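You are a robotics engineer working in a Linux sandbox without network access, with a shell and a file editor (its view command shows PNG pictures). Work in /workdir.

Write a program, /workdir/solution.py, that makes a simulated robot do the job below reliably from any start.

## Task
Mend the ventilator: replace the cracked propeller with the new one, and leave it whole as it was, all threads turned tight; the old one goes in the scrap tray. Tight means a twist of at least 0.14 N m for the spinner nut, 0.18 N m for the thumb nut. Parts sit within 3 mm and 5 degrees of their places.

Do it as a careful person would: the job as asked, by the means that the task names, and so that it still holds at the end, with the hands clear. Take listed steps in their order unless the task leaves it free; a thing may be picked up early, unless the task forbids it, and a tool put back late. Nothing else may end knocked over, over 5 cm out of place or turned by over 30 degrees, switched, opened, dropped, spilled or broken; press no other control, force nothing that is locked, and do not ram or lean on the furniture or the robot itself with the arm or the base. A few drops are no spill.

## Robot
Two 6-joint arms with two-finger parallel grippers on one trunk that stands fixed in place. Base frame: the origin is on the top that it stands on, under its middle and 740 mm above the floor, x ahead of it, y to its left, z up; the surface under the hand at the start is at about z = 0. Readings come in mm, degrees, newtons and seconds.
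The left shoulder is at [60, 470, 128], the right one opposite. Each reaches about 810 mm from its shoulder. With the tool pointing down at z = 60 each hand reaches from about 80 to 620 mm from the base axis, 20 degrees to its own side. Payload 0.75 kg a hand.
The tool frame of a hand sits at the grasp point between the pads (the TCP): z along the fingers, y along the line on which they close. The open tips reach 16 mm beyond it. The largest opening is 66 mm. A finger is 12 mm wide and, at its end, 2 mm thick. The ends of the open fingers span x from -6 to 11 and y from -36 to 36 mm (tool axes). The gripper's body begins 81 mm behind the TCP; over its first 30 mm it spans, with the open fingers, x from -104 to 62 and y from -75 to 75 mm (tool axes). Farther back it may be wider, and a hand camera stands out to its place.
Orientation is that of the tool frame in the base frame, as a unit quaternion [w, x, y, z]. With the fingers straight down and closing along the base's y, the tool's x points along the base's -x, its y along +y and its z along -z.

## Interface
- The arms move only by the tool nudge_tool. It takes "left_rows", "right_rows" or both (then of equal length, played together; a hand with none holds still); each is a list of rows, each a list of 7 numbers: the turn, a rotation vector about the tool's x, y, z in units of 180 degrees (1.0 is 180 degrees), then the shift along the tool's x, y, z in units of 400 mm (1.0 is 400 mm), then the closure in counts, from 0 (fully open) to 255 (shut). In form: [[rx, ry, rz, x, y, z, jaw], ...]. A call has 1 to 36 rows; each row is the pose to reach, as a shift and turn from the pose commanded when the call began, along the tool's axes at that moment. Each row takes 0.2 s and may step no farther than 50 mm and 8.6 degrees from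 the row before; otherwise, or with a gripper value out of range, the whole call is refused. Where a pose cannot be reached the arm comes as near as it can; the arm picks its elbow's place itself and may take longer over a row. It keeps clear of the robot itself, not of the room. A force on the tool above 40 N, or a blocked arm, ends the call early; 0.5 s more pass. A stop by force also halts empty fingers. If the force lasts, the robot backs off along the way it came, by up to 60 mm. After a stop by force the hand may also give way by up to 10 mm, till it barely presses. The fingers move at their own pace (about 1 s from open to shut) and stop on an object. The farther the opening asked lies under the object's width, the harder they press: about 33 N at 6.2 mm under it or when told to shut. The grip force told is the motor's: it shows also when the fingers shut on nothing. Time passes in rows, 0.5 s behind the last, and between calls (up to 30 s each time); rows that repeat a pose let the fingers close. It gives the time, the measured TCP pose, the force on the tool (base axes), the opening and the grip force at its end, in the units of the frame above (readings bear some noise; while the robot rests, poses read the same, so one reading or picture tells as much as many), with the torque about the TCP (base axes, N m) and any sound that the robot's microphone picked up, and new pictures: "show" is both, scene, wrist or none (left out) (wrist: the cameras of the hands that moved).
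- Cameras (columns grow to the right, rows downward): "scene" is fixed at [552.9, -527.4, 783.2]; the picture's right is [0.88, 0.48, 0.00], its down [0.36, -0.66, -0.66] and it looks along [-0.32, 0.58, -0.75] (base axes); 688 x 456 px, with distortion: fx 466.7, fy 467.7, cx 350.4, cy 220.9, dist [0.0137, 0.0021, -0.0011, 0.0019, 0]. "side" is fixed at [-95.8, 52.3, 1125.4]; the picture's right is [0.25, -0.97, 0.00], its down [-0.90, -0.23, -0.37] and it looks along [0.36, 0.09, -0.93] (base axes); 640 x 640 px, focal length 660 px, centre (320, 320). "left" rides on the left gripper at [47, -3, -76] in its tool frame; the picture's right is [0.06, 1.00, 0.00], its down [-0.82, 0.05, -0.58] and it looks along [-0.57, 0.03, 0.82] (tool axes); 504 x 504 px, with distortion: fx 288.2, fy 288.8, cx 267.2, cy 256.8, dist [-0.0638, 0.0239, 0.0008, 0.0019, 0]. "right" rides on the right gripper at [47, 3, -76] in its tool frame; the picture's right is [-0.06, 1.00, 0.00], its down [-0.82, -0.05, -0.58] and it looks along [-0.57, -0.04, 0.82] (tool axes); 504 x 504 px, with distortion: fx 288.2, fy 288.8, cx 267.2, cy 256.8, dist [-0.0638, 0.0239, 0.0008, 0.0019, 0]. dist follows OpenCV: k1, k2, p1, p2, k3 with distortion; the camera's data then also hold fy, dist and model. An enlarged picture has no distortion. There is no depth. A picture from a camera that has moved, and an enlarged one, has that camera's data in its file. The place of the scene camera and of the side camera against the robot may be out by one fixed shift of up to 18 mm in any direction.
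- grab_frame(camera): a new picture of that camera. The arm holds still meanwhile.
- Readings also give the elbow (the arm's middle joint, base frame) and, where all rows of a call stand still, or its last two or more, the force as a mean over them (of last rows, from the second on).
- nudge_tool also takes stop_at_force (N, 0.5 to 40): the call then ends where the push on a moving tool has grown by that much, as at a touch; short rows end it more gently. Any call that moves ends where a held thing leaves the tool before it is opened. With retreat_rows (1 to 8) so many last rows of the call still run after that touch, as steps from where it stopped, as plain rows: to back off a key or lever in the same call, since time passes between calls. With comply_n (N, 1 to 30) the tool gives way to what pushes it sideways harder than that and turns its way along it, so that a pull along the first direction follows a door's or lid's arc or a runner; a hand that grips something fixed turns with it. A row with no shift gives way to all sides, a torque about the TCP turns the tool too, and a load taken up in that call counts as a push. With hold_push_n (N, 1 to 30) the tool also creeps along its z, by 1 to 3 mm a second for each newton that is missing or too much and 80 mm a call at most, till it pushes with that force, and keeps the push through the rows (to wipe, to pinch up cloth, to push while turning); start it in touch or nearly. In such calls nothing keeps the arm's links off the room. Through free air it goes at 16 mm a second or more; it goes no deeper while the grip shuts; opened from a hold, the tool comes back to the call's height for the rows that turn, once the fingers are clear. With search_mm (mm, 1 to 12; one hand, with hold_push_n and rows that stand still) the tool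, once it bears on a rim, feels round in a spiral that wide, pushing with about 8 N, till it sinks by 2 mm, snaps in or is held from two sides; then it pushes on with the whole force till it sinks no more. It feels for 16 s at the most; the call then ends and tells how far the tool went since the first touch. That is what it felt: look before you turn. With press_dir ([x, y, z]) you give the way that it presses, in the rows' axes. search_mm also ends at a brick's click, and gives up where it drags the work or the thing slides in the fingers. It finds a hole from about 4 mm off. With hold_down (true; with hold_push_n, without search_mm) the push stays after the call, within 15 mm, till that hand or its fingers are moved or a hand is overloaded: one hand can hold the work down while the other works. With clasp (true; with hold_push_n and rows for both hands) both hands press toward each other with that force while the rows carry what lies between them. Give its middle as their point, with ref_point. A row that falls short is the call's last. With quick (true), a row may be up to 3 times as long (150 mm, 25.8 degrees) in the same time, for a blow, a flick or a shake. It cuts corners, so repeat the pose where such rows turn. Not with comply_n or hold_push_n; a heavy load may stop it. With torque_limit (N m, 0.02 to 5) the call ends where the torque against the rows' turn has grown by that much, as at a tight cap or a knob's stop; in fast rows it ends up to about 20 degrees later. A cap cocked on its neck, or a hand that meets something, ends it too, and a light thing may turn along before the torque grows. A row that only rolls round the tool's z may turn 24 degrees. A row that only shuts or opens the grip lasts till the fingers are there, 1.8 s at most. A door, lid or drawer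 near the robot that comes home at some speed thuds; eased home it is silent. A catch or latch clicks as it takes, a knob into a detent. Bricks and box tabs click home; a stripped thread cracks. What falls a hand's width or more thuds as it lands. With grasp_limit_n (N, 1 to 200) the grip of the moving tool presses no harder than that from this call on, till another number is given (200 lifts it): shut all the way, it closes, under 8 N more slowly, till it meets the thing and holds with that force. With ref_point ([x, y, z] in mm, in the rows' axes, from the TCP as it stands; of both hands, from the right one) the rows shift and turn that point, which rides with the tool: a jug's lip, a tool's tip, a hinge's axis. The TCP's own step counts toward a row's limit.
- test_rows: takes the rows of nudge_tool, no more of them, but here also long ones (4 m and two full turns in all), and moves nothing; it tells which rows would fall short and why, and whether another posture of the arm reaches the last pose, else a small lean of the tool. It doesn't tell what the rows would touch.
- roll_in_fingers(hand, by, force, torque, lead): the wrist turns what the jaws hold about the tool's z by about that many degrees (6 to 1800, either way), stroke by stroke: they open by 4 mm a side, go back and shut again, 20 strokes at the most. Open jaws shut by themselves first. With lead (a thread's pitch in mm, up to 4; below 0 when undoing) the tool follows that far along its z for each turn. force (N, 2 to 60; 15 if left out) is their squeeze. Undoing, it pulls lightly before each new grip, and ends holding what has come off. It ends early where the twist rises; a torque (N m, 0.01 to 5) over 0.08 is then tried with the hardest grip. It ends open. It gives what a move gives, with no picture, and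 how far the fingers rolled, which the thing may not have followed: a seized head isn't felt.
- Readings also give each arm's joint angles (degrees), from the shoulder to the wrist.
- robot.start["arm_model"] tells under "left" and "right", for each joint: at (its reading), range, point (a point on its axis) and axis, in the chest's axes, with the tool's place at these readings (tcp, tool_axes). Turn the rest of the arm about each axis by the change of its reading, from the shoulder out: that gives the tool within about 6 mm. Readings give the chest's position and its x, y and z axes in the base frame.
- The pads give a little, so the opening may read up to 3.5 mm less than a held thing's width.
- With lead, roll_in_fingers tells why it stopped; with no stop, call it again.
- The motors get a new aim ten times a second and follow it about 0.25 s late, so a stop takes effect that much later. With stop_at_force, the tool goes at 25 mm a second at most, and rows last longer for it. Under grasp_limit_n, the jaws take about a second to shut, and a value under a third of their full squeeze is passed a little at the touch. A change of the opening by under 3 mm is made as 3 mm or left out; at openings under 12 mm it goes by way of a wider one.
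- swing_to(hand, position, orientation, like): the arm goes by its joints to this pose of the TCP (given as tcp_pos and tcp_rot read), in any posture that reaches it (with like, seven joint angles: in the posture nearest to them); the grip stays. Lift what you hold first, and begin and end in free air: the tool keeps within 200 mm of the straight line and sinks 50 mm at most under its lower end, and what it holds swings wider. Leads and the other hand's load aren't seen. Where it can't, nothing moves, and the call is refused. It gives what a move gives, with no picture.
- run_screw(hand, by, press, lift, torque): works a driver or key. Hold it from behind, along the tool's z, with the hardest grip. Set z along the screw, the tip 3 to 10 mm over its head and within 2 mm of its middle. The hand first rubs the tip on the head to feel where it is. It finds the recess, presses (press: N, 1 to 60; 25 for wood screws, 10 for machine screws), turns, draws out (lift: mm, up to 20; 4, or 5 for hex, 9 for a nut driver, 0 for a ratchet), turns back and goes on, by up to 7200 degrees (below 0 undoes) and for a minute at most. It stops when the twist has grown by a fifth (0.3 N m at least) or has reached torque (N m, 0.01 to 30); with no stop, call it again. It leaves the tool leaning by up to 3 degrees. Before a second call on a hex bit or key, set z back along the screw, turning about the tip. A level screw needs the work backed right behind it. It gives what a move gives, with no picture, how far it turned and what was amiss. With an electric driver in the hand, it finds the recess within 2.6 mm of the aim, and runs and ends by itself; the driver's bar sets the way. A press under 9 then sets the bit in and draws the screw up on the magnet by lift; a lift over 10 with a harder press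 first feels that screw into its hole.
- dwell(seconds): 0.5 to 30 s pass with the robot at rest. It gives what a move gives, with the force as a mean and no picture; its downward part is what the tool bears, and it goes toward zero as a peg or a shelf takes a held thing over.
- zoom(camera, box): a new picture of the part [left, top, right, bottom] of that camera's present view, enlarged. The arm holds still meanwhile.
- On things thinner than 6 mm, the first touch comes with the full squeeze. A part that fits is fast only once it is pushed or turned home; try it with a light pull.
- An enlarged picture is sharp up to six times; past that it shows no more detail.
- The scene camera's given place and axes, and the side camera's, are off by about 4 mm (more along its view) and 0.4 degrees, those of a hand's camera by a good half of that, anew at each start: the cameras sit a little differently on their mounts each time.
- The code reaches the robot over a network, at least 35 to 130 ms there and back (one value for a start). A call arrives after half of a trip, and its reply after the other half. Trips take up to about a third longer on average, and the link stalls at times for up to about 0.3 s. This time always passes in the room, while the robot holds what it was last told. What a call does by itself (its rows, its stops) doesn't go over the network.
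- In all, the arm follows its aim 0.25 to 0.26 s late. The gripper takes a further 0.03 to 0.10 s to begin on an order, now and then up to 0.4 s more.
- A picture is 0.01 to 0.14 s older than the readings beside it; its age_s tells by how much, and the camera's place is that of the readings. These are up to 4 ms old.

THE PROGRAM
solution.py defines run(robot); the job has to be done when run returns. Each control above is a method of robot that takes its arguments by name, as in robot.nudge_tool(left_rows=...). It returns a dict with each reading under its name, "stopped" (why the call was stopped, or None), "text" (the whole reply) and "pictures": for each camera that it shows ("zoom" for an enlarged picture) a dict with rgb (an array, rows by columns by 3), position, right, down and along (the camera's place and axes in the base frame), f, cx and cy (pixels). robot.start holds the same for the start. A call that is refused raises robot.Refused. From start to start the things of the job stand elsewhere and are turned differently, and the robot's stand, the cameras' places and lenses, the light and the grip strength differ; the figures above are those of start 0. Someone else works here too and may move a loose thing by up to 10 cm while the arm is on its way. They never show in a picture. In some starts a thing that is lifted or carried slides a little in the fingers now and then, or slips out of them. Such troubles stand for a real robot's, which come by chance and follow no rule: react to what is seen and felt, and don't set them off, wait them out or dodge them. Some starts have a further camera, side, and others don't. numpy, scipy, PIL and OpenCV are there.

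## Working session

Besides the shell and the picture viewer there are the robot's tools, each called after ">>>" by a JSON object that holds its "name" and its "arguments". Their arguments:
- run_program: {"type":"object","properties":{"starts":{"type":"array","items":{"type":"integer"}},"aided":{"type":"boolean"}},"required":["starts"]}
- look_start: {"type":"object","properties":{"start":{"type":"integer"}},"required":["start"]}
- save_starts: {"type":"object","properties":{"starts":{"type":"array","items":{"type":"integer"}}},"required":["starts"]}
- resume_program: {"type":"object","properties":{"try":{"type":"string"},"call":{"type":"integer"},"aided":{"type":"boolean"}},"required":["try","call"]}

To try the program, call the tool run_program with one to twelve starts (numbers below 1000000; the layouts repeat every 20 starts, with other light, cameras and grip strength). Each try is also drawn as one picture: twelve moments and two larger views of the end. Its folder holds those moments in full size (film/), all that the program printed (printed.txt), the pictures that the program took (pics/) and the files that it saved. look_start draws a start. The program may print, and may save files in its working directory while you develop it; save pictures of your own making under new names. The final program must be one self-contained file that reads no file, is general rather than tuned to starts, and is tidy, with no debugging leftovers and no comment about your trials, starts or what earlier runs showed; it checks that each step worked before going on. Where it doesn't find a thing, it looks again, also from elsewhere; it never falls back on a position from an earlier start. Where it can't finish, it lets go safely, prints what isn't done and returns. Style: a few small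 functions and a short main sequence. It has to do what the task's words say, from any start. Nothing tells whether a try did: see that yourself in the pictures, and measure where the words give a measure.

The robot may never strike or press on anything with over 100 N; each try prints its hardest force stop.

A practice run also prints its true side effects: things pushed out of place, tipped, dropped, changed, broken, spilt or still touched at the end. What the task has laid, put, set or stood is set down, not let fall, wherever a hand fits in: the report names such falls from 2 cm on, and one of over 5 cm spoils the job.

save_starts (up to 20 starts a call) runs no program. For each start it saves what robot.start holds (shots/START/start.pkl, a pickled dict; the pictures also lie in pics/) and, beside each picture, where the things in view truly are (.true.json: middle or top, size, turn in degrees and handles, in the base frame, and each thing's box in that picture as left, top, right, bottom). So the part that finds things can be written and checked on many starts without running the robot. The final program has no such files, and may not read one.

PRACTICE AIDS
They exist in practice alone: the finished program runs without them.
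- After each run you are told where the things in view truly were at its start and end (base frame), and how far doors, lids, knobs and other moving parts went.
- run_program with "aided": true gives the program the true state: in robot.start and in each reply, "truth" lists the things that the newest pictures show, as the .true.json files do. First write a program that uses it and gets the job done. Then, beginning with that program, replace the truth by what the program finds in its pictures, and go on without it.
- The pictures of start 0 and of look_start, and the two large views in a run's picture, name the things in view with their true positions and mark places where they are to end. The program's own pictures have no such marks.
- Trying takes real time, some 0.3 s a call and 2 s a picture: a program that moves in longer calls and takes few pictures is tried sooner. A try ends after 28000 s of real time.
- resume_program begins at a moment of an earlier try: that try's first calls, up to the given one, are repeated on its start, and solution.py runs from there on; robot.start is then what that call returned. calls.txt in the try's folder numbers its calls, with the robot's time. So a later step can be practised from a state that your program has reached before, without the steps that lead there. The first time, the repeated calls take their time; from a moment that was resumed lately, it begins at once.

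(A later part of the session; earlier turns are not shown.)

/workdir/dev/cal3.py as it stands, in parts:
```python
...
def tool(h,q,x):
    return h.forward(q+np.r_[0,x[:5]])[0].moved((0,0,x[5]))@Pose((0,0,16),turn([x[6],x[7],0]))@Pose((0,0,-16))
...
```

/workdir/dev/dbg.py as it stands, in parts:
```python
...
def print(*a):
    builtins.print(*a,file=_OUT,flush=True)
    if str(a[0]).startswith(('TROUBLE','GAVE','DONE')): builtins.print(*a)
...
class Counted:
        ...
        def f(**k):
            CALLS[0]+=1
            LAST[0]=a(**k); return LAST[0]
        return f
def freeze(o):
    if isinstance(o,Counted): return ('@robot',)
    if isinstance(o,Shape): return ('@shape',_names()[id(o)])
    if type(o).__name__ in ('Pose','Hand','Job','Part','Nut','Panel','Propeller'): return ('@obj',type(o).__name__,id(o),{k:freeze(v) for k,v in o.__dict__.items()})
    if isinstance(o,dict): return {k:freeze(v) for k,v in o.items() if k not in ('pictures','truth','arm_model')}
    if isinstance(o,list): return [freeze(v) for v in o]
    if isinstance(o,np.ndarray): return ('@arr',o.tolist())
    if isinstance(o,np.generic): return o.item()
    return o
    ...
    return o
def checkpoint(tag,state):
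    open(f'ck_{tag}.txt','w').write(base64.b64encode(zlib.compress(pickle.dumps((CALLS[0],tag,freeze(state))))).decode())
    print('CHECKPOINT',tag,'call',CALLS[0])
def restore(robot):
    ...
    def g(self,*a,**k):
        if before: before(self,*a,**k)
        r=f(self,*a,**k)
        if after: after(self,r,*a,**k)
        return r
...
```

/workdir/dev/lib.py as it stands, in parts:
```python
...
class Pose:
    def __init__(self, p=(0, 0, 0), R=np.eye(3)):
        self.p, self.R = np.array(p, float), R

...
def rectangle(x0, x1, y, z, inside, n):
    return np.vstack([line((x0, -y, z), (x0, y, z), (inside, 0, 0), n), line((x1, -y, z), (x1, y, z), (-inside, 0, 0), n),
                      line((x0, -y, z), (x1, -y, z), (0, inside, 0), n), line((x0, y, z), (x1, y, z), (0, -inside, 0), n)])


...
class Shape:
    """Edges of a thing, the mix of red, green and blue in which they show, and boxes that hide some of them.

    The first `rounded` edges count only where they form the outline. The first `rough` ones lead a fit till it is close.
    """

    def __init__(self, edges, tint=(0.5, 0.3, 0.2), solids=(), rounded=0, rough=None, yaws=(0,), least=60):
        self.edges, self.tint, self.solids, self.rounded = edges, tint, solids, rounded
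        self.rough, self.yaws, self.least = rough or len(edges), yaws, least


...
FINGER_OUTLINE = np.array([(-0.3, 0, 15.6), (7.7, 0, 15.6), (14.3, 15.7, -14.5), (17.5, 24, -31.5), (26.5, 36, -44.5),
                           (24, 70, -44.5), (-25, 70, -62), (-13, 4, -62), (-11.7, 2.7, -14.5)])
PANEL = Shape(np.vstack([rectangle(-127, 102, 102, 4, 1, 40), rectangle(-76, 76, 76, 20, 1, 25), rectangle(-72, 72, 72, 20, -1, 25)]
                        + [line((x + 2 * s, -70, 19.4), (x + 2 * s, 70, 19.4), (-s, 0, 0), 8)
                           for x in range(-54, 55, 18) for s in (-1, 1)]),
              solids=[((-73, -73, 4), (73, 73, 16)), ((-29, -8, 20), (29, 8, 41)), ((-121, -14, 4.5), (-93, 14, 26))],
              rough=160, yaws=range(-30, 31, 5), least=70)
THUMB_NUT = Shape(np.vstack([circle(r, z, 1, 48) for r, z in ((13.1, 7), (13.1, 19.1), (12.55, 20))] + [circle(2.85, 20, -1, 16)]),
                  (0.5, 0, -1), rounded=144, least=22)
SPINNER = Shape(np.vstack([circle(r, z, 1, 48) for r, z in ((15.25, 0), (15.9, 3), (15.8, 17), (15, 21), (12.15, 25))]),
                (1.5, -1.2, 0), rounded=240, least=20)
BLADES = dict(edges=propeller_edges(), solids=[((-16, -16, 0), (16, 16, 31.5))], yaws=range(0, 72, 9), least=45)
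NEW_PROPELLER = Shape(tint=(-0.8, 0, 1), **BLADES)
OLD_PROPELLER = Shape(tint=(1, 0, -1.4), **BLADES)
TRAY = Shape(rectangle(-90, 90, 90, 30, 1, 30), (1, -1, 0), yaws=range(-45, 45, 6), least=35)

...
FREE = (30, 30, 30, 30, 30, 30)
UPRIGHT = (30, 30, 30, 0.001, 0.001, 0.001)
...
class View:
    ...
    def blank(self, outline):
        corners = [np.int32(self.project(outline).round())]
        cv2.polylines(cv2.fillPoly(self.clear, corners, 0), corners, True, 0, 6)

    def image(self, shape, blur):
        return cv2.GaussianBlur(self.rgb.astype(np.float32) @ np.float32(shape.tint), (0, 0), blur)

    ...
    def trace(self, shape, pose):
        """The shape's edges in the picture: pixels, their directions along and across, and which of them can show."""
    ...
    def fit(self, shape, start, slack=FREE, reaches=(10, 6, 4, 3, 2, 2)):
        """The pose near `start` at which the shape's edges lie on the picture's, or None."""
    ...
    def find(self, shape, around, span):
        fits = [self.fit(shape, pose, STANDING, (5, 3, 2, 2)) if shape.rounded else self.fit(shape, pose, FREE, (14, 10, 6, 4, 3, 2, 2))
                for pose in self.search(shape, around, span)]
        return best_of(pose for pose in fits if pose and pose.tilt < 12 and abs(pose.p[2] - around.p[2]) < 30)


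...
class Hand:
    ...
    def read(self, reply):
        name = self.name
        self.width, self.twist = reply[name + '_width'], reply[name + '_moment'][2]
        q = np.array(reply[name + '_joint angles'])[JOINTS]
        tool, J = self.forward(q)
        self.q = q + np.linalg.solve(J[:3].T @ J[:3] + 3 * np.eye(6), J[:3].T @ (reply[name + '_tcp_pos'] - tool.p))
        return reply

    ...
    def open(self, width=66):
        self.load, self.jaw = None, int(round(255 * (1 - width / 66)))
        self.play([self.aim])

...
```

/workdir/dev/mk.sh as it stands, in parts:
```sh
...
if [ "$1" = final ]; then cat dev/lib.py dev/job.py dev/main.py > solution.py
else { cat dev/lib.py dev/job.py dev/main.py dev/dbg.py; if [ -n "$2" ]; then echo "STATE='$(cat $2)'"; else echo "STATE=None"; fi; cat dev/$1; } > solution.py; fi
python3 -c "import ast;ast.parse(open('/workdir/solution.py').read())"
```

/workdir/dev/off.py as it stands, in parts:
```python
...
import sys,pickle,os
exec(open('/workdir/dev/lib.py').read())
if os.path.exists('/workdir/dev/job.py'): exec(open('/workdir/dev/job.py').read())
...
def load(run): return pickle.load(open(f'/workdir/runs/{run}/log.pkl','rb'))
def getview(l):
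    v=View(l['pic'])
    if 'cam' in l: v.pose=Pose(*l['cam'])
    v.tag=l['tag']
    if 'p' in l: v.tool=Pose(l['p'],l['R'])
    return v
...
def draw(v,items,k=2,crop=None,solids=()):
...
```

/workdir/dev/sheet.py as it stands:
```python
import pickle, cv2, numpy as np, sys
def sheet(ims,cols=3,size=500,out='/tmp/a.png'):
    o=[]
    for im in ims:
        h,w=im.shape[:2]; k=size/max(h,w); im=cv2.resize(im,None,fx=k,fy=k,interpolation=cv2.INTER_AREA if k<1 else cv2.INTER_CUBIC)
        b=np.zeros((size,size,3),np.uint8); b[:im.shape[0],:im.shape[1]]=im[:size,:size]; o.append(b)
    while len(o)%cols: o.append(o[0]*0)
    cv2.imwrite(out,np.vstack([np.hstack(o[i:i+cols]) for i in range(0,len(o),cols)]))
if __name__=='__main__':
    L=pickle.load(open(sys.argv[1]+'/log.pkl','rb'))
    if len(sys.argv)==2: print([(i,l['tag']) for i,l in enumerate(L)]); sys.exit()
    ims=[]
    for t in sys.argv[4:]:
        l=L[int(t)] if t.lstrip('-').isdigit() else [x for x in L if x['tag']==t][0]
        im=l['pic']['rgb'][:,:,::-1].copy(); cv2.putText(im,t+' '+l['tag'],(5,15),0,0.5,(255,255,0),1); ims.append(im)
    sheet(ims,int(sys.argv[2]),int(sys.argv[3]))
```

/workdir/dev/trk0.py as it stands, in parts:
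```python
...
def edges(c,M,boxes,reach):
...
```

>>> {"name": "run_program", "arguments": {"starts": [1,4,8,2], "aided": true}}

```text
start 1: the program ran to its end; ended at 663 s after 394 calls; force stops 0; side effects: none; picture: runs/025_start1/film.png
truly, at the start (base frame, mm): propeller middle [175.0, -70.0, 16.0], turned 162.0 degrees; louvre panel middle [407.0, 100.0, 105.0], turned -90.0 degrees; spinner nut middle [420.0, 100.0, 83.0], turned -90.0 degrees; thumb nut middle [313.0, 100.0, 100.0], turned -90.0 degrees; cracked propeller middle [421.0, 100.0, 54.0], turned -90.0 degrees; scrap tray top [520.0, -150.0, 4.0], turned -90.0 degrees; scrap tray middle [520.0, -150.0, 15.0], turned -90.0 degrees
truly, at the end (base frame, mm): propeller middle [175.0, -70.0, 16.0], turned 162.0 degrees; louvre panel middle [144.0, 194.0, 20.0], turned -90.0 degrees; spinner nut middle [430.0, 279.0, 13.0], turned -66.0 degrees; thumb nut middle [355.0, 279.0, 10.0], turned -70.0 degrees; cracked propeller middle [521.0, -143.0, 20.0], turned -111.0 degrees; scrap tray top [520.0, -150.0, 4.0], turned -90.0 degrees; scrap tray middle [520.0, -150.0, 15.0], turned -90.0 degrees
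TROUBLE the cracked propeller is nowhere to be seen
TROUBLE the cracked propeller is nowhere to be seen
TROUBLE the cracked propeller is nowhere to be seen
TROUBLE the cracked propeller is nowhere to be seen
TROUBLE the cracked propeller is nowhere to be seen
TROUBLE the cracked propeller is nowhere to be seen
TROUBLE the cracked propeller is nowhere to be seen
GAVE UP

start 4: the program crashed; ended at 610 s after 338 calls; force stops 0; side effects: kf spinner is still touched; picture: runs/025_start4/film.png
truly, at the start (base frame, mm): propeller middle [121.0, -186.0, 16.0], turned -105.0 degrees; louvre panel middle [207.0, 50.0, 105.0], turned -90.0 degrees; spinner nut middle [220.0, 50.0, 83.0], turned -90.0 degrees; thumb nut middle [113.0, 50.0, 100.0], turned -90.0 degrees; cracked propeller middle [221.0, 50.0, 54.0], turned -90.0 degrees; scrap tray top [320.0, -200.0, 4.0], turned -90.0 degrees; scrap tray middle [320.0, -200.0, 15.0], turned -90.0 degrees; fan leaflet middle [456.0, 418.0, 133.0], turned -106.0 degrees
truly, at the end (base frame, mm): propeller middle [222.0, 49.0, 54.0], turned -111.0 degrees; louvre panel middle [-54.0, 203.0, 20.0], turned -91.0 degrees; spinner nut middle [220.0, 49.0, 140.0], turned 114.0 degrees; thumb nut middle [157.0, 229.0, 10.0], turned -34.0 degrees; cracked propeller middle [323.0, -198.0, 20.0], turned -117.0 degrees; scrap tray top [320.0, -200.0, 4.0], turned -90.0 degrees; scrap tray middle [320.0, -200.0, 15.0], turned -90.0 degrees; fan leaflet middle [456.0, 418.0, 133.0], turned -106.0 degrees
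TROUBLE the spinner nut did not sit right
Traceback (most recent call last):
  File "solution.py", line 991, in run
    step(); break
    ~~~~^^
  File "solution.py", line 655, in install
    raise Trouble(f'the {self.name} did not sit right')
<run_path>.Trouble: the spinner nut did not sit right

During handling of the above exception, another exception occurred:

Traceback (most recent call last):
  File "solution.py", line 993, in run
    print('TROUBLE',e); checkpoint(f'{i}_{k}t',job)
                        ~~~~~~~~~~^^^^^^^^^^^^^^^^^
  File "solution.py", line 894, in checkpoint
    open(f'ck_{tag}.txt','w').write(base64.b64encode(zlib.compress(pickle.dumps((CALLS[0],tag,freeze(state))))).decode())
                                                                                              ~~~~~~^^^^^^^
  File "solution.py", line 876, in freeze
    if type(o).__name__ in ('Pose','Hand','Job','Part','Nut','Panel','Propeller'): return ('@obj',type(o).__name__,id(o),{k:freeze(v) for k,v in o.__dict__.items()})
                                                                                                                            ~~~~~~^^^
  File "solution.py", line 876, in freeze
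    if type(o).__name__ in ('Pose','Hand','Job','Part','Nut','Panel','Propeller'): return ('@obj',type(o).__name__,id(o),{k:freeze(v) for k,v in o.__dict__.items()})
                                                                                                                            ~~~~~~^^^
  File "solution.py", line 876, in freeze
    if type(o).__name__ in ('Pose','Hand','Job','Part','Nut','Panel','Propeller'): return ('@obj',type(o).__name__,id(o),{k:freeze(v) for k,v in o.__dict__.items()})
                                                                                                                            ~~~~~~^^^
RecursionError: maximum recursion depth exceeded

start 8: the program ran to its end; ended at 640 s after 384 calls; force stops 0; side effects: none; picture: runs/025_start8/film.png
truly, at the start (base frame, mm): propeller middle [207.0, -90.0, 16.0], turned 56.0 degrees; louvre panel middle [407.0, 50.0, 105.0], turned -90.0 degrees; spinner nut middle [420.0, 50.0, 83.0], turned -90.0 degrees; thumb nut middle [313.0, 50.0, 100.0], turned -90.0 degrees; cracked propeller middle [421.0, 50.0, 54.0], turned -90.0 degrees; scrap tray top [520.0, -200.0, 4.0], turned -90.0 degrees; scrap tray middle [520.0, -200.0, 15.0], turned -90.0 degrees
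truly, at the end (base frame, mm): propeller middle [207.0, -90.0, 16.0], turned 56.0 degrees; louvre panel middle [144.0, 186.0, 20.0], turned -90.0 degrees; spinner nut middle [432.0, 229.0, 13.0], turned -68.0 degrees; thumb nut middle [356.0, 230.0, 10.0], turned -68.0 degrees; cracked propeller middle [521.0, -200.0, 20.0], turned -115.0 degrees; scrap tray top [520.0, -200.0, 4.0], turned -90.0 degrees; scrap tray middle [520.0, -200.0, 15.0], turned -90.0 degrees
TROUBLE the cracked propeller is nowhere to be seen
TROUBLE the cracked propeller is nowhere to be seen
TROUBLE the cracked propeller is nowhere to be seen
TROUBLE the cracked propeller is nowhere to be seen
TROUBLE the cracked propeller is nowhere to be seen
TROUBLE the cracked propeller is nowhere to be seen
TROUBLE the cracked propeller is nowhere to be seen
GAVE UP

start 2: the program ran to its end; ended at 801 s after 463 calls; force stops 0; side effects: none; picture: runs/025_start2/film.png
truly, at the start (base frame, mm): propeller middle [174.0, -109.0, 16.0], turned 121.0 degrees; louvre panel middle [357.0, 100.0, 105.0], turned -90.0 degrees; spinner nut middle [370.0, 100.0, 83.0], turned -90.0 degrees; thumb nut middle [263.0, 100.0, 100.0], turned -90.0 degrees; cracked propeller middle [371.0, 100.0, 54.0], turned -90.0 degrees; scrap tray top [470.0, -150.0, 4.0], turned -90.0 degrees; scrap tray middle [470.0, -150.0, 15.0], turned -90.0 degrees
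truly, at the end (base frame, mm): propeller middle [368.0, 100.0, 54.0], turned 109.0 degrees; louvre panel middle [358.0, 100.0, 105.0], turned -90.0 degrees; spinner nut middle [370.0, 100.0, 83.0], turned -68.0 degrees; thumb nut middle [263.0, 100.0, 100.0], turned -95.0 degrees; cracked propeller middle [472.0, -151.0, 20.0], turned -113.0 degrees; scrap tray top [470.0, -150.0, 4.0], turned -90.0 degrees; scrap tray middle [470.0, -150.0, 15.0], turned -90.0 degrees
DONE 801.0
```

```bash
cd /workdir; cat > dev/g.sh <<'EOF'
#!/bin/bash
# g.sh run [pattern]
grep -E "${2:-STEP|TROUBLE|INSPECT|HOLD|SLIDE_ON|TIGHTEN|>>|DONE|GAVE}" /workdir/runs/$1/dbg.txt | cut -c1-${3:-170}
EOF
chmod +x dev/g.sh; for s in 1 4 2; do echo == $s; dev/g.sh 025_start$s error | sed -n '5p;10p'; dev/g.sh 025_start$s | head -44; done; dev/g.sh 025_start1 "OLD_PROP|TRAY" | head -8;  dev/g.sh 025_start2 "OLD_PROP|TRAY" | head -8
```

```text
== 1
  l error [ 0.   -0.01  0.13 -1.61 -1.14  0.71] rise -0.64 fan [426.24 105.26   0.  ] 0.58
  r error [ 0.   -0.38 -0.12  4.02  3.06 -0.89] rise -0.06 fan [397.08 111.94   0.  ] 1.43
STEP 0 take the thumb nut off
  HOLD #15 thumb nut moved [ 0.5  -0.69 -0.16] tilt 0.9 at [319.88 102.84 121.13] truth [313.0, 99.0] foot 121.0 tilt 2
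  HOLD #16 thumb nut moved [ 0.11  0.06 -0.22] tilt 0.2 at [359.32 284.42  36.06] truth [355.0, 280.0] foot 36.0 tilt 1
STEP 1 take the louvre panel off
  INSPECT louvre panel [ 0.07  0.09 -0.16] tilt 0.2 hits 234 0.87
  HOLD #18 louvre panel moved [ 0.2  -0.13  0.14] tilt 0.3 at [426.9  105.52 116.47] truth [408.0, 100.0] foot 116.0 tilt 0
  HOLD #19 louvre panel moved [-0.   -0.01 -0.04] tilt 0.5 at [161.08 196.56  37.39] truth [142.0, 194.0] foot 37.0 tilt 0
STEP 2 take the spinner nut off
  HOLD #20 spinner nut NONE truth [419.0, 101.0] foot 121.0 tilt 1
  HOLD #21 spinner nut moved [-0.92 -0.26 -1.24] tilt 0.7 at [434.39 284.28  39.2 ] truth [430.0, 280.0] foot 41.0 tilt 0
STEP 3 put the cracked propeller in the scrap tray
  INSPECT cracked propeller [ 2.24 -1.68 -0.77] tilt 0.6 hits 124 0.64
  HOLD #24 cracked propeller NONE truth [421.0, 99.0] foot 77.0 tilt 0
  HOLD #25 cracked propeller NONE truth [520.0, -145.0] foot 40.0 tilt 3
TROUBLE the cracked propeller is nowhere to be seen
  INSPECT cracked propeller None
TROUBLE the cracked propeller is nowhere to be seen
  INSPECT cracked propeller None
TROUBLE the cracked propeller is nowhere to be seen
  INSPECT cracked propeller None
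TROUBLE the cracked propeller is nowhere to be seen
  INSPECT cracked propeller None
TROUBLE the cracked propeller is nowhere to be seen
  INSPECT cracked propeller None
TROUBLE the cracked propeller is nowhere to be seen
  INSPECT cracked propeller None
TROUBLE the cracked propeller is nowhere to be seen
GAVE UP
== 4
  l error [ 0.    0.06  0.05  3.09  0.74 -6.11] rise -0.85 fan [210.85  45.43   0.  ] -1.06
  r error [ 0.   -0.01  0.32  0.73  2.03 -1.83] rise 0.05 fan [208.73  50.37   0.  ] 0.46
STEP 0 take the thumb nut off
  HOLD #14 thumb nut moved [-0.73 -1.    1.05] tilt 0.9 at [103.3   46.45 121.8 ] truth [113.0, 50.0] foot 120.0 tilt 2
  HOLD #15 thumb nut moved [ 0.25 -0.1  -0.4 ] tilt 0.3 at [149.42 226.09  36.37] truth [157.0, 230.0] foot 36.0 tilt 2
STEP 1 take the louvre panel off
  INSPECT louvre panel [-0.3  -0.13  0.16] tilt 0.2 hits 227 0.90
  HOLD #17 louvre panel moved [-0.11  0.16 -0.11] tilt 1.2 at [209.46  46.19 108.78] truth [206.0, 50.0] foot 106.0 tilt 1
  HOLD #18 louvre panel moved [ 7.44 -0.34 -1.45] tilt 0.5 at [-42.89 203.02  33.13] truth [-48.0, 204.0] foot 31.0 tilt 0
STEP 2 take the spinner nut off
  HOLD #19 spinner nut NONE truth [219.0, 50.0] foot 126.0 tilt 1
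  HOLD #20 spinner nut moved [-0.83  0.18 -1.16] tilt 0.3 at [223.23 225.55  34.59] truth [231.0, 230.0] foot 36.0 tilt 1
STEP 3 put the cracked propeller in the scrap tray
  INSPECT cracked propeller [ 0.01 -0.35 -0.55] tilt 0.5 hits 138 0.68
  HOLD #23 cracked propeller moved [ 0.57 -0.05  0.18] tilt 1.3 at [209.32  48.09  85.79] truth [222.0, 48.0] foot 85.0 tilt 1
  HOLD #24 cracked propeller NONE truth [323.0, -199.0] foot 44.0 tilt 1
STEP 4 fit the new propeller
  HOLD #32 new propeller moved [ 0.49  0.77 -0.13] tilt 0.5 at [ 110.17 -184.99   29.33] truth [121.0, -185.0] foot 29.0 tilt 0
  HOLD #33 new propeller moved [ 0.02 -0.04 -0.08] tilt 1.2 at [209.36  48.66  92.58] truth [221.0, 48.0] foot 92.0 tilt 1
  SLIDE_ON new propeller True [ 0.29  0.24 -0.07]
  INSPECT new propeller [ 0.43  0.25 -0.38] tilt 0.1 hits 173 0.86
STEP 5 screw the spinner nut on
  HOLD #38 spinner nut moved [ 0.33 -0.2  -1.87] tilt 0.4 at [224.36 223.83  26.39] truth [232.0, 229.0] foot 28.0 tilt 0
  HOLD #39 spinner nut moved [-0.05 -0.01  0.11] tilt 0.1 at [210.42  46.05 103.9 ] truth [220.0, 51.0] foot 105.0 tilt 0
  SLIDE_ON spinner nut True [-1.14 -0.12  6.22]
   >> stopped in row 31 (left hand): the torque grew by the amount asked; the commanded pose is now the measured one
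  TIGHTEN spinner nut True idle 0.03 turns 0.02
  INSPECT spinner nut [-0.03 -0.01 -3.33] tilt 0.0 hits 40 0.74
TROUBLE the spinner nut did not sit right
== 2
  l error [ 0.   -0.02  0.06 -1.39  0.55  0.49] rise -0.99 fan [370.56 104.19   0.  ] 0.51
  r error [ 0.    0.1   0.34 -0.16  1.72 -1.81] rise -1.23 fan [364.68  98.51   0.  ] 0.03
STEP 0 take the thumb nut off
  HOLD #15 thumb nut moved [ 0.37 -0.31  1.  ] tilt 0.3 at [263.04 104.37 128.56] truth [262.0, 102.0] foot 128.0 tilt 1
  HOLD #16 thumb nut moved [ 0.27 -0.04 -0.52] tilt 0.5 at [304.67 282.82  37.65] truth [306.0, 279.0] foot 37.0 tilt 1
STEP 1 take the louvre panel off
  INSPECT louvre panel [ 0.06 -0.05  0.28] tilt 0.1 hits 247 0.90
  HOLD #18 louvre panel moved [ 0.02  0.2  -0.05] tilt 0.8 at [370.39 104.54 111.97] truth [357.0, 101.0] foot 109.0 tilt 1
  HOLD #19 louvre panel moved [-0.04 -0.06 -0.04] tilt 0.3 at [105.41 197.63  35.56] truth [93.0, 195.0] foot 35.0 tilt 0
STEP 2 take the spinner nut off
  HOLD #20 spinner nut NONE truth [371.0, 100.0] foot 120.0 tilt 1
  HOLD #21 spinner nut moved [-1.12  0.04 -1.42] tilt 0.4 at [378.5  283.91  35.07] truth [380.0, 280.0] foot 37.0 tilt 0
STEP 3 put the cracked propeller in the scrap tray
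  INSPECT cracked propeller [-0.82  0.3  -1.2 ] tilt 0.0 hits 111 0.56
  HOLD #24 cracked propeller NONE truth [372.0, 100.0] foot 80.0 tilt 1
  HOLD #25 cracked propeller NONE truth [472.0, -152.0] foot 48.0 tilt 1
STEP 4 fit the new propeller
  HOLD #35 new propeller moved [ 0.94 -0.33  0.33] tilt 0.3 at [ 167.75 -112.92   28.65] truth [173.0, -111.0] foot 29.0 tilt 0
  HOLD #36 new propeller moved [ 0.05  0.03 -0.08] tilt 0.4 at [364.31  98.67  98.01] truth [369.0, 100.0] foot 98.0 tilt 0
  SLIDE_ON new propeller True [0.41 0.98 0.29]
  INSPECT new propeller [ 0.06 -0.18  0.03] tilt 0.1 hits 160 0.80
STEP 5 screw the spinner nut on
  HOLD #41 spinner nut moved [ 0.2  -0.33 -1.7 ] tilt 0.3 at [378.04 284.44  24.49] truth [380.0, 281.0] foot 26.0 tilt 0
  HOLD #42 spinner nut moved [-0.06  0.03  0.1 ] tilt 0.3 at [370.64 103.96 106.93] truth [371.0, 100.0] foot 108.0 tilt 0
  SLIDE_ON spinner nut True [-0.37 -0.04  6.23]
   >> stopped in row 31 (left hand): the torque grew by the amount asked; the commanded pose is now the measured one
  TIGHTEN spinner nut True idle 0.04 turns 0.04
  INSPECT spinner nut [-0.03 -0.01 -2.39] tilt 0.0 hits 46 0.85
STEP 6 put the louvre panel back
  HOLD #47 louvre panel moved [ 0.09 -0.1   0.32] tilt 0.4 at [107.1  196.92  27.67] truth [94.0, 194.0] foot 27.0 tilt 0
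  HOLD #48 louvre panel moved [-0.06  0.03  0.03] tilt 0.9 at [371.06 107.32 124.14] truth [358.0, 104.0] foot 122.0 tilt 1
  SLIDE_ON louvre panel True [0.44 0.23 0.  ]
  INSPECT louvre panel [0.11 0.07 0.37] tilt 0.0 hits 252 0.90
STEP 7 screw the thumb nut on
  HOLD #53 thumb nut moved [ 0.57 -0.7   0.18] tilt 0.0 at [304.68 281.77  28.84] truth [306.0, 278.0] foot 29.0 tilt 0
  HOLD #54 thumb nut moved [ 0.09  0.04 -0.3 ] tilt 0.4 at [264.97 102.17 124.94] truth [265.0, 99.0] foot 125.0 tilt 1
  SLIDE_ON thumb nut False [ 1.88 -0.6  13.73]
  HOLD #55 thumb nut moved [-0.07 -0.02  0.67] tilt 0.4 at [265.06 102.03 116.11] truth [265.0, 99.0] foot 116.0 tilt 2
  SLIDE_ON thumb nut False [ 0.64 -2.51 14.46]
  HOLD #56 thumb nut moved [-0.03 -0.    0.21] tilt 0.3 at [263.82 104.33 111.83] truth [263.0, 101.0] foot 111.0 tilt 3
  SLIDE_ON thumb nut False [ 3.77 -2.98 14.35]
  HOLD #57 thumb nut moved [-0.03  0.04  0.15] tilt 0.7 at [265.11  99.   115.65] truth [265.0, 96.0] foot 115.0 tilt 4
  SLIDE_ON thumb nut True [-0.45  0.18  5.7 ]
   >> stopped in row 35 (left hand): the torque grew by the amount asked; the commanded pose is now the measured one
  TIGHTEN thumb nut True idle 0.04 turns -0.1
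  INSPECT thumb nut [-0.04  0.03 -0.78] tilt 0.0 hits 66 1.00
   find #22 TRAY [ 502.59 -135.41    1.21] rot [-0.27 -0.46  1.31] moved [45.51 -7.35  1.21] hits 99 0.91 truth [520.0, -150.0] foot 0.0 tilt 0 yaw -90.0
   find #23 OLD_PROPELLER [399.32 110.26  37.23] rot [-0.55 -0.11 12.9 ] moved [ 2.24 -1.68 -0.77] hits 124 0.64 truth [421.0, 100.0] foot 38.0 tilt 0 yaw -90.0
   find #26 TRAY [ 503.42 -135.43    1.34] rot [ 0.13 -0.12  1.34] moved [ 0.83 -0.02  1.34] hits 94 0.95 truth [520.0, -150.0] foot 0.0 tilt 0 yaw -90.0
   find #27 OLD_PROPELLER NONE truth [521.0, -143.0] foot 4.0 tilt 0 yaw -111.0
   find #28 OLD_PROPELLER NONE truth [521.0, -143.0] foot 4.0 tilt 0 yaw -111.0
   find #29 OLD_PROPELLER NONE truth [521.0, -143.0] foot 4.0 tilt 0 yaw -111.0
   find #30 OLD_PROPELLER NONE truth [521.0, -143.0] foot 4.0 tilt 0 yaw -111.0
   find #31 OLD_PROPELLER NONE truth [521.0, -143.0] foot 4.0 tilt 0 yaw -111.0
   find #22 TRAY [ 463.74 -152.34   -2.96] rot [-0.27 -0.24  0.04] moved [ 39.05 -10.85  -2.96] hits 100 0.90 truth [470.0, -150.0] foot 0.0 tilt 0 yaw -90.0
   find #23 OLD_PROPELLER [363.86  98.81  36.8 ] rot [-0.02 -0.04 11.63] moved [-0.82  0.3  -1.2 ] hits 111 0.56 truth [371.0, 100.0] foot 38.0 tilt 0 yaw -90.0
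   find #26 TRAY [ 463.86 -152.29   -3.23] rot [-0.23  0.21  0.02] moved [ 0.12  0.04 -3.23] hits 107 0.95 truth [470.0, -150.0] foot 0.0 tilt 0 yaw -90.0
   find #27 OLD_PROPELLER NONE truth [472.0, -151.0] foot 4.0 tilt 0 yaw -113.0
   find #28 OLD_PROPELLER NONE truth [472.0, -151.0] foot 4.0 tilt 0 yaw -113.0
   find #29 OLD_PROPELLER NONE truth [472.0, -151.0] foot 4.0 tilt 0 yaw -113.0
   find #30 OLD_PROPELLER NONE truth [472.0, -151.0] foot 4.0 tilt 0 yaw -113.0
   find #31 OLD_PROPELLER [ 464.66 -152.29   -0.62] rot [  0.72  -0.72 -11.82] moved [-88.74  -1.58  -4.62] hits 131 0.58 truth [472.0, -151.0] foot 4.0 tilt 0 yaw -113.0
```

```bash
cd /workdir; grep -A24 "HOLD #54" runs/025_start2/dbg.txt | cut -c1-170; cat > /tmp/v.py <<'EOF'
exec(open('/workdir/dev/off.py').read())
ims=[]
L=load('025_start1')
for i in (23,24,25,27):
    v=getview(L[i]); f=L[i].get('fits',[])
    ims.append(draw(v,[(OLD_PROPELLER.edges,Pose(*x[2])) for x in f[-1:] if x[2]],k=1))
ims.append(draw(getview(L[20]),[],k=1))
L=load('025_start4')
v=getview(L[40]); ims.append(draw(v,[(SPINNER.edges[v.trace(SPINNER,Pose((210.85,45.43,70)))[3]],Pose((210.85,45.43,70)))],k=4,crop=((210,45,82),63)))
sheet(ims,3,504)
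EOF
python3 /tmp/v.py
```

```text
  HOLD #54 thumb nut moved [ 0.09  0.04 -0.3 ] tilt 0.4 at [264.97 102.17 124.94] truth [265.0, 99.0] foot 125.0 tilt 1
  l move t=641.5 c364 to [263.14 103.22 130.64] miss [ 2.4  -2.32 -0.96] rot [ 0.04 -0.3   0.01] F [-1.7  2.  -1.6] w 25.2 
  l move t=643.1 c365 to [263.14 103.22 130.64] miss [ 0.99 -0.38 -3.16] rot [ 0.38  0.13 -0.07] F [-1.5  1.9 -1. ] w 25.2 
  l move t=644.6 c366 to [263.14 103.22 130.64] miss [ 1.17 -1.18 -2.98] rot [0.13 0.1  0.47] F [ 3.1 -5.3  0.5] w 25.2 
  l trim c369 miss [ 0.27  0.21 -2.87]
  l move t=649.9 c370 to [263.14 103.22 116.14] miss [ 1.66 -0.35 10.22] rot [-0.63 -0.56  0.03] F [ 1.5 -0.2 20.3] w 25.2 PRESS
  SLIDE_ON thumb nut False [ 1.88 -0.6  13.73]
  l move t=651.6 c371 to [263.14 103.22 136.64] miss [ 1.4  -1.13  1.44] rot [-0.13 -0.41  0.06] F [ 2.7 -3.2  0.4] w 25.2 
  HOLD #55 thumb nut moved [-0.07 -0.02  0.67] tilt 0.4 at [265.06 102.03 116.11] truth [265.0, 99.0] foot 116.0 tilt 2
  l move t=653.6 c373 to [263.2  103.25 129.96] miss [-1.4   1.55 -1.4 ] rot [ 0.05  0.02 -0.07] F [-2.2  4.3 -3.7] w 25.2 
  l trim c377 miss [ 0.1  -0.29  0.09]
  l move t=660.0 c378 to [263.2  103.25 115.46] miss [ 0.49 -2.16 10.96] rot [-0.92 -0.38  0.01] F [-1.   0.3 18.4] w 25.2 PRESS
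  SLIDE_ON thumb nut False [ 0.64 -2.51 14.46]
  l move t=661.8 c379 to [263.2  103.25 135.96] miss [ 0.24  0.99 -2.38] rot [ 0.31 -0.14 -0.01] F [-2.9  2.6 -4.3] w 25.2 
  HOLD #56 thumb nut moved [-0.03 -0.    0.21] tilt 0.3 at [263.82 104.33 111.83] truth [263.0, 101.0] foot 111.0 tilt 3
  l move t=663.5 c381 to [265.04 103.25 129.76] miss [ 0.46 -1.33 -0.74] rot [-0.34  0.05  0.13] F [-0.1  0.1 -2.4] w 25.2 
  l trim c387 miss [ 1.29 -0.85  7.72]
  l move t=672.7 c388 to [265.04 103.25 115.26] miss [ 1.73 -2.54 10.84] rot [-1.14 -0.62 -0.22] F [ 2.  -0.9 21.1] w 25.2 PRESS
  SLIDE_ON thumb nut False [ 3.77 -2.98 14.35]
  l move t=674.6 c389 to [263.24 103.25 135.76] miss [ 1.43 -4.06  1.49] rot [-0.54 -0.38 -0.16] F [ 2.  -2.3 -0.2] w 25.2 
  HOLD #57 thumb nut moved [-0.03  0.04  0.15] tilt 0.7 at [265.11  99.   115.65] truth [265.0, 96.0] foot 115.0 tilt 4
  l move t=676.7 c391 to [264.17 104.77 129.6 ] miss [ 0.35 -2.26  0.14] rot [-0.3  -0.26 -0.25] F [ 1.2 -2.2 -0.4] w 25.2 
  l trim c397 miss [0.93 0.01 1.08]
  l move t=685.7 c398 to [264.17 104.77 115.1 ] miss [-1.34 -1.17  2.2 ] rot [-0.53  0.03 -0.09] F [ 1.5 -7.3  1.3] w 25.5 PRESS
  SLIDE_ON thumb nut True [-0.45  0.18  5.7 ]
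```

View /tmp/a.png

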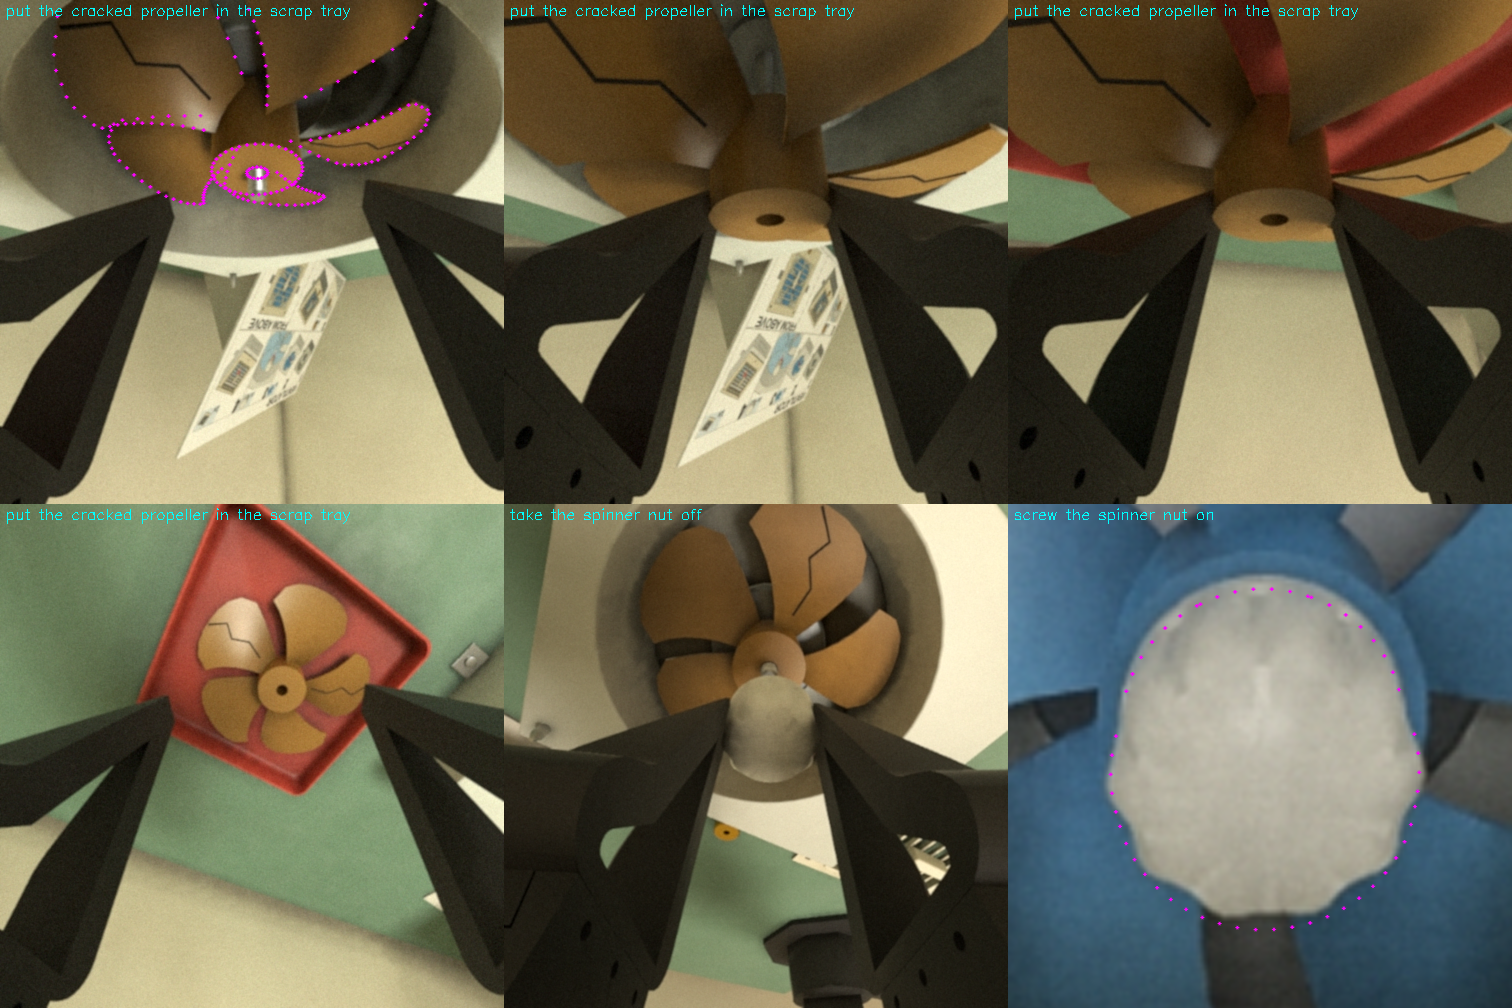

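```bash
cd /workdir; python3 - <<'EOF'
s=open('dev/lib.py').read()
def rep(a,b):
    global s
    assert s.count(a)==1,a
    s=s.replace(a,b)
rep('''"""Edges of a thing, the mix of red, green and blue in which they show, and boxes that hide some of them.
''','''"""Edges of a thing, the mixes of red, green and blue in which it stands out, and boxes that hide some edges.
''')
rep("def __init__(self, edges, tint=(0.5, 0.3, 0.2), solids","def __init__(self, edges, tints=((0.5, 0.3, 0.2),), solids")
rep("self.edges, self.tint, self.solids, self.rounded = edges, tint, solids, rounded","self.edges, self.tints, self.solids, self.rounded = edges, np.float32(tints), solids, rounded")
rep("cv2.GaussianBlur(self.rgb.astype(np.float32) @ np.float32(shape.tint), (0, 0), blur)","cv2.GaussianBlur((self.rgb.astype(np.float32) @ shape.tints.T).min(2), (0, 0), blur)")
rep("(0.5, 0, -1), rounded=144","[(0.5, 0, -1)], rounded=144")
rep("(1.5, -1.2, 0), rounded=240","[(1.5, -1.2, 0), (-0.6, 0, 1.8)], rounded=240")
rep("Shape(tint=(-0.8, 0, 1), **BLADES)","Shape(tints=[(-0.8, 0, 1)], **BLADES)")
rep("Shape(tint=(1, 0, -1.4), **BLADES)","Shape(tints=[(1, 0, -1.4), (-0.7, 2.2, -0.5)], **BLADES)")
rep("30), (1, -1, 0), yaws","30), [(1, -1, 0)], yaws")
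rep('''rectangle(-127, 102, 102, 4, 1, 40), rectangle(-76, 76, 76, 20, 1, 25), rectangle(-72, 72, 72, 20, -1, 25)]''','''rectangle(-127, 102, 102, 5, 1, 40), rectangle(-76, 76, 76, 21, 1, 25), rectangle(-72, 72, 72, 21, -1, 25)]''')
rep("-70, 19.4), (x + 2 * s, 70, 19.4)","-70, 20.4), (x + 2 * s, 70, 20.4)")
rep("[((-73, -73, 4), (73, 73, 16)), ((-29, -8, 20), (29, 8, 41)), ((-121, -14, 4.5), (-93, 14, 26))]","[((-73, -73, 5), (73, 73, 17)), ((-29, -8, 21), (29, 8, 42)), ((-121, -14, 5.5), (-93, 14, 27))]")
open('dev/lib.py','w').write(s)
s=open('dev/dbg.py').read()
rep("def freeze(o):\n","SEEN=set()\ndef freeze(o):\n")
rep("'Propeller'): return ('@obj',type(o).__name__,id(o),{k:freeze(v) for k,v in o.__dict__.items()})","'Propeller'):\n        if id(o) in SEEN: return ('@obj',type(o).__name__,id(o),None)\n        SEEN.add(id(o)); return ('@obj',type(o).__name__,id(o),{k:freeze(v) for k,v in o.__dict__.items()})")
rep("def checkpoint(tag,state):\n","def checkpoint(tag,state):\n    SEEN.clear()\n")
open('dev/dbg.py','w').write(s)
EOF
cat > /tmp/v.py <<'EOF'
exec(open('/workdir/dev/off.py').read())
def gv(l):
    v=getview(l)
    for side in (-1,1): v.blank(v.tool((FINGER_OUTLINE+(0,l['w']/2,0))*(1,side,1)))
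    return v
def rp(r): return 'NONE' if r is None else f'{r.p} tilt {r.tilt:.1f} {r.hits} {r.share:.2f}'
ims=[]
for run in ('025_start1','025_start2','025_start4','025_start8'):
    L=load(run); n=0
    for i,l in enumerate(L):
        if 'hand' not in l: continue
        v=gv(l)
        if 'held' in l and l['held'][0].startswith(('cracked','spinner')):
            sh=OLD_PROPELLER if l['held'][0][0]=='c' else SPINNER; P=v.tool@Pose(*l['held'][1:])
            r=v.fit(sh,P,FREE if sh is OLD_PROPELLER else UPRIGHT); print(run,i,'held',l['held'][0],rp(r),r and r.p-P.p)
            if sh is OLD_PROPELLER and not r: ims.append(draw(v,[(sh.edges[v.trace(sh,P)[3]],P)],k=1))
        for nm,st,r0 in l.get('fits',[])[:1]:
            if nm=='OLD_PROPELLER' and n<3:
                n+=1; r=v.find(OLD_PROPELLER,Pose(*st),20); print(run,i,nm,rp(r))
                if r and n==2: ims.append(draw(v,[(OLD_PROPELLER.edges,r)],k=3,crop=(r.p,100)))
            if nm=='SPINNER' and 'held' not in l: print(run,i,nm,rp(v.find(SPINNER,Pose(*st),20)),r0 and r0[0])
sheet(ims[:8],4,400)
EOF
python3 /tmp/v.py
```

```text
025_start1 20 held spinner nut [426.2  105.17 120.25] tilt 1.0 35 0.88 [ 0.9  -0.91 -0.75]
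025_start1 21 held spinner nut [434.39 284.28  39.2 ] tilt 0.7 39 0.97 [-0.92 -0.26 -1.24]
025_start1 23 OLD_PROPELLER [399.28 110.1   37.24] tilt 0.4 123 0.63
025_start1 24 held cracked propeller NONE None
025_start1 25 held cracked propeller [ 503.18 -133.26   45.53] tilt 2.4 63 0.52 [0.51 0.12 0.25]
025_start1 27 OLD_PROPELLER [ 502.63 -128.93    8.15] tilt 0.8 146 0.63
025_start1 28 OLD_PROPELLER NONE
025_start2 20 held spinner nut [371.91 102.79 119.78] tilt 0.9 36 0.90 [ 0.61 -1.3  -1.02]
025_start2 21 held spinner nut [378.5  283.91  35.07] tilt 0.4 40 0.98 [-1.12  0.04 -1.42]
025_start2 23 OLD_PROPELLER [363.88  98.85  36.77] tilt 0.1 129 0.65
025_start2 24 held cracked propeller [364.14  99.39  81.91] tilt 1.5 77 0.55 [0.36 0.08 0.14]
025_start2 25 held cracked propeller [ 463.78 -152.48   46.27] tilt 0.5 81 0.57 [ 0.24 -0.24  0.27]
025_start2 27 OLD_PROPELLER [ 464.7  -153.01    3.47] tilt 0.6 197 0.84
025_start2 28 OLD_PROPELLER NONE
025_start2 38 SPINNER [377.85 285.08  -0.  ] tilt 0.0 54 1.00 [377.85 285.08  -0.  ]
025_start2 39 SPINNER [377.81 284.9   -0.  ] tilt 0.0 52 1.00 [377.81 284.9   -0.  ]
025_start2 40 SPINNER [377.83 284.93  -0.  ] tilt 0.0 47 0.87 [377.83 284.93  -0.  ]
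025_start2 41 held spinner nut [378.04 284.44  24.49] tilt 0.3 39 0.97 [ 0.2  -0.33 -1.7 ]
025_start2 42 held spinner nut [370.64 103.96 106.93] tilt 0.3 40 1.00 [-0.06  0.03  0.1 ]
025_start2 43 SPINNER [369.88 104.12  70.  ] tilt 0.0 52 0.96 [370.53 104.18  67.61]
025_start4 19 held spinner nut [210.04  44.32 125.39] tilt 0.3 29 0.72 [-0.2  -1.32 -0.42]
025_start4 20 held spinner nut [223.23 225.55  34.59] tilt 0.3 39 0.97 [-0.83  0.18 -1.16]
025_start4 22 OLD_PROPELLER [208.72  50.03  37.44] tilt 0.5 133 0.65
025_start4 23 held cracked propeller [209.32  48.09  85.78] tilt 1.3 111 0.73 [ 0.57 -0.05  0.18]
025_start4 24 held cracked propeller [ 311.63 -197.13   43.94] tilt 0.7 106 0.69 [0.08 0.01 0.17]
025_start4 26 OLD_PROPELLER [ 311.42 -197.37    5.48] tilt 0.8 166 0.71
025_start4 27 OLD_PROPELLER NONE
025_start4 35 SPINNER [224.74 226.06  -0.  ] tilt 0.0 52 1.00 [224.74 226.06  -0.  ]
025_start4 36 SPINNER [223.87 225.06  -0.  ] tilt 0.0 49 0.94 [223.87 225.06  -0.  ]
025_start4 37 SPINNER [223.83 224.73  -0.  ] tilt 0.0 43 0.80 [223.83 224.73  -0.  ]
025_start4 38 held spinner nut [224.36 223.83  26.39] tilt 0.4 41 0.98 [ 0.33 -0.2  -1.87]
025_start4 39 held spinner nut [210.42  46.05 103.9 ] tilt 0.1 41 0.98 [-0.05 -0.01  0.11]
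025_start4 40 SPINNER [209.45  45.36  70.  ] tilt 0.0 52 0.96 [210.81  45.42  66.67]
025_start8 19 held spinner nut [433.58  62.99 124.54] tilt 0.3 31 0.78 [ 0.5  -1.08 -1.47]
025_start8 20 held spinner nut [437.74 243.16  33.35] tilt 0.3 39 0.97 [-0.96  0.2  -1.69]
025_start8 22 OLD_PROPELLER [427.77  44.82  37.36] tilt 0.2 136 0.69
025_start8 23 held cracked propeller [427.34  43.47  82.72] tilt 1.8 75 0.55 [-0.39 -0.71  0.35]
025_start8 24 held cracked propeller [ 523.68 -207.05   43.49] tilt 0.4 84 0.62 [-0.91 -0.57  0.61]
025_start8 26 OLD_PROPELLER [ 524.8  -206.94    4.36] tilt 0.8 187 0.80
025_start8 27 OLD_PROPELLER NONE
```

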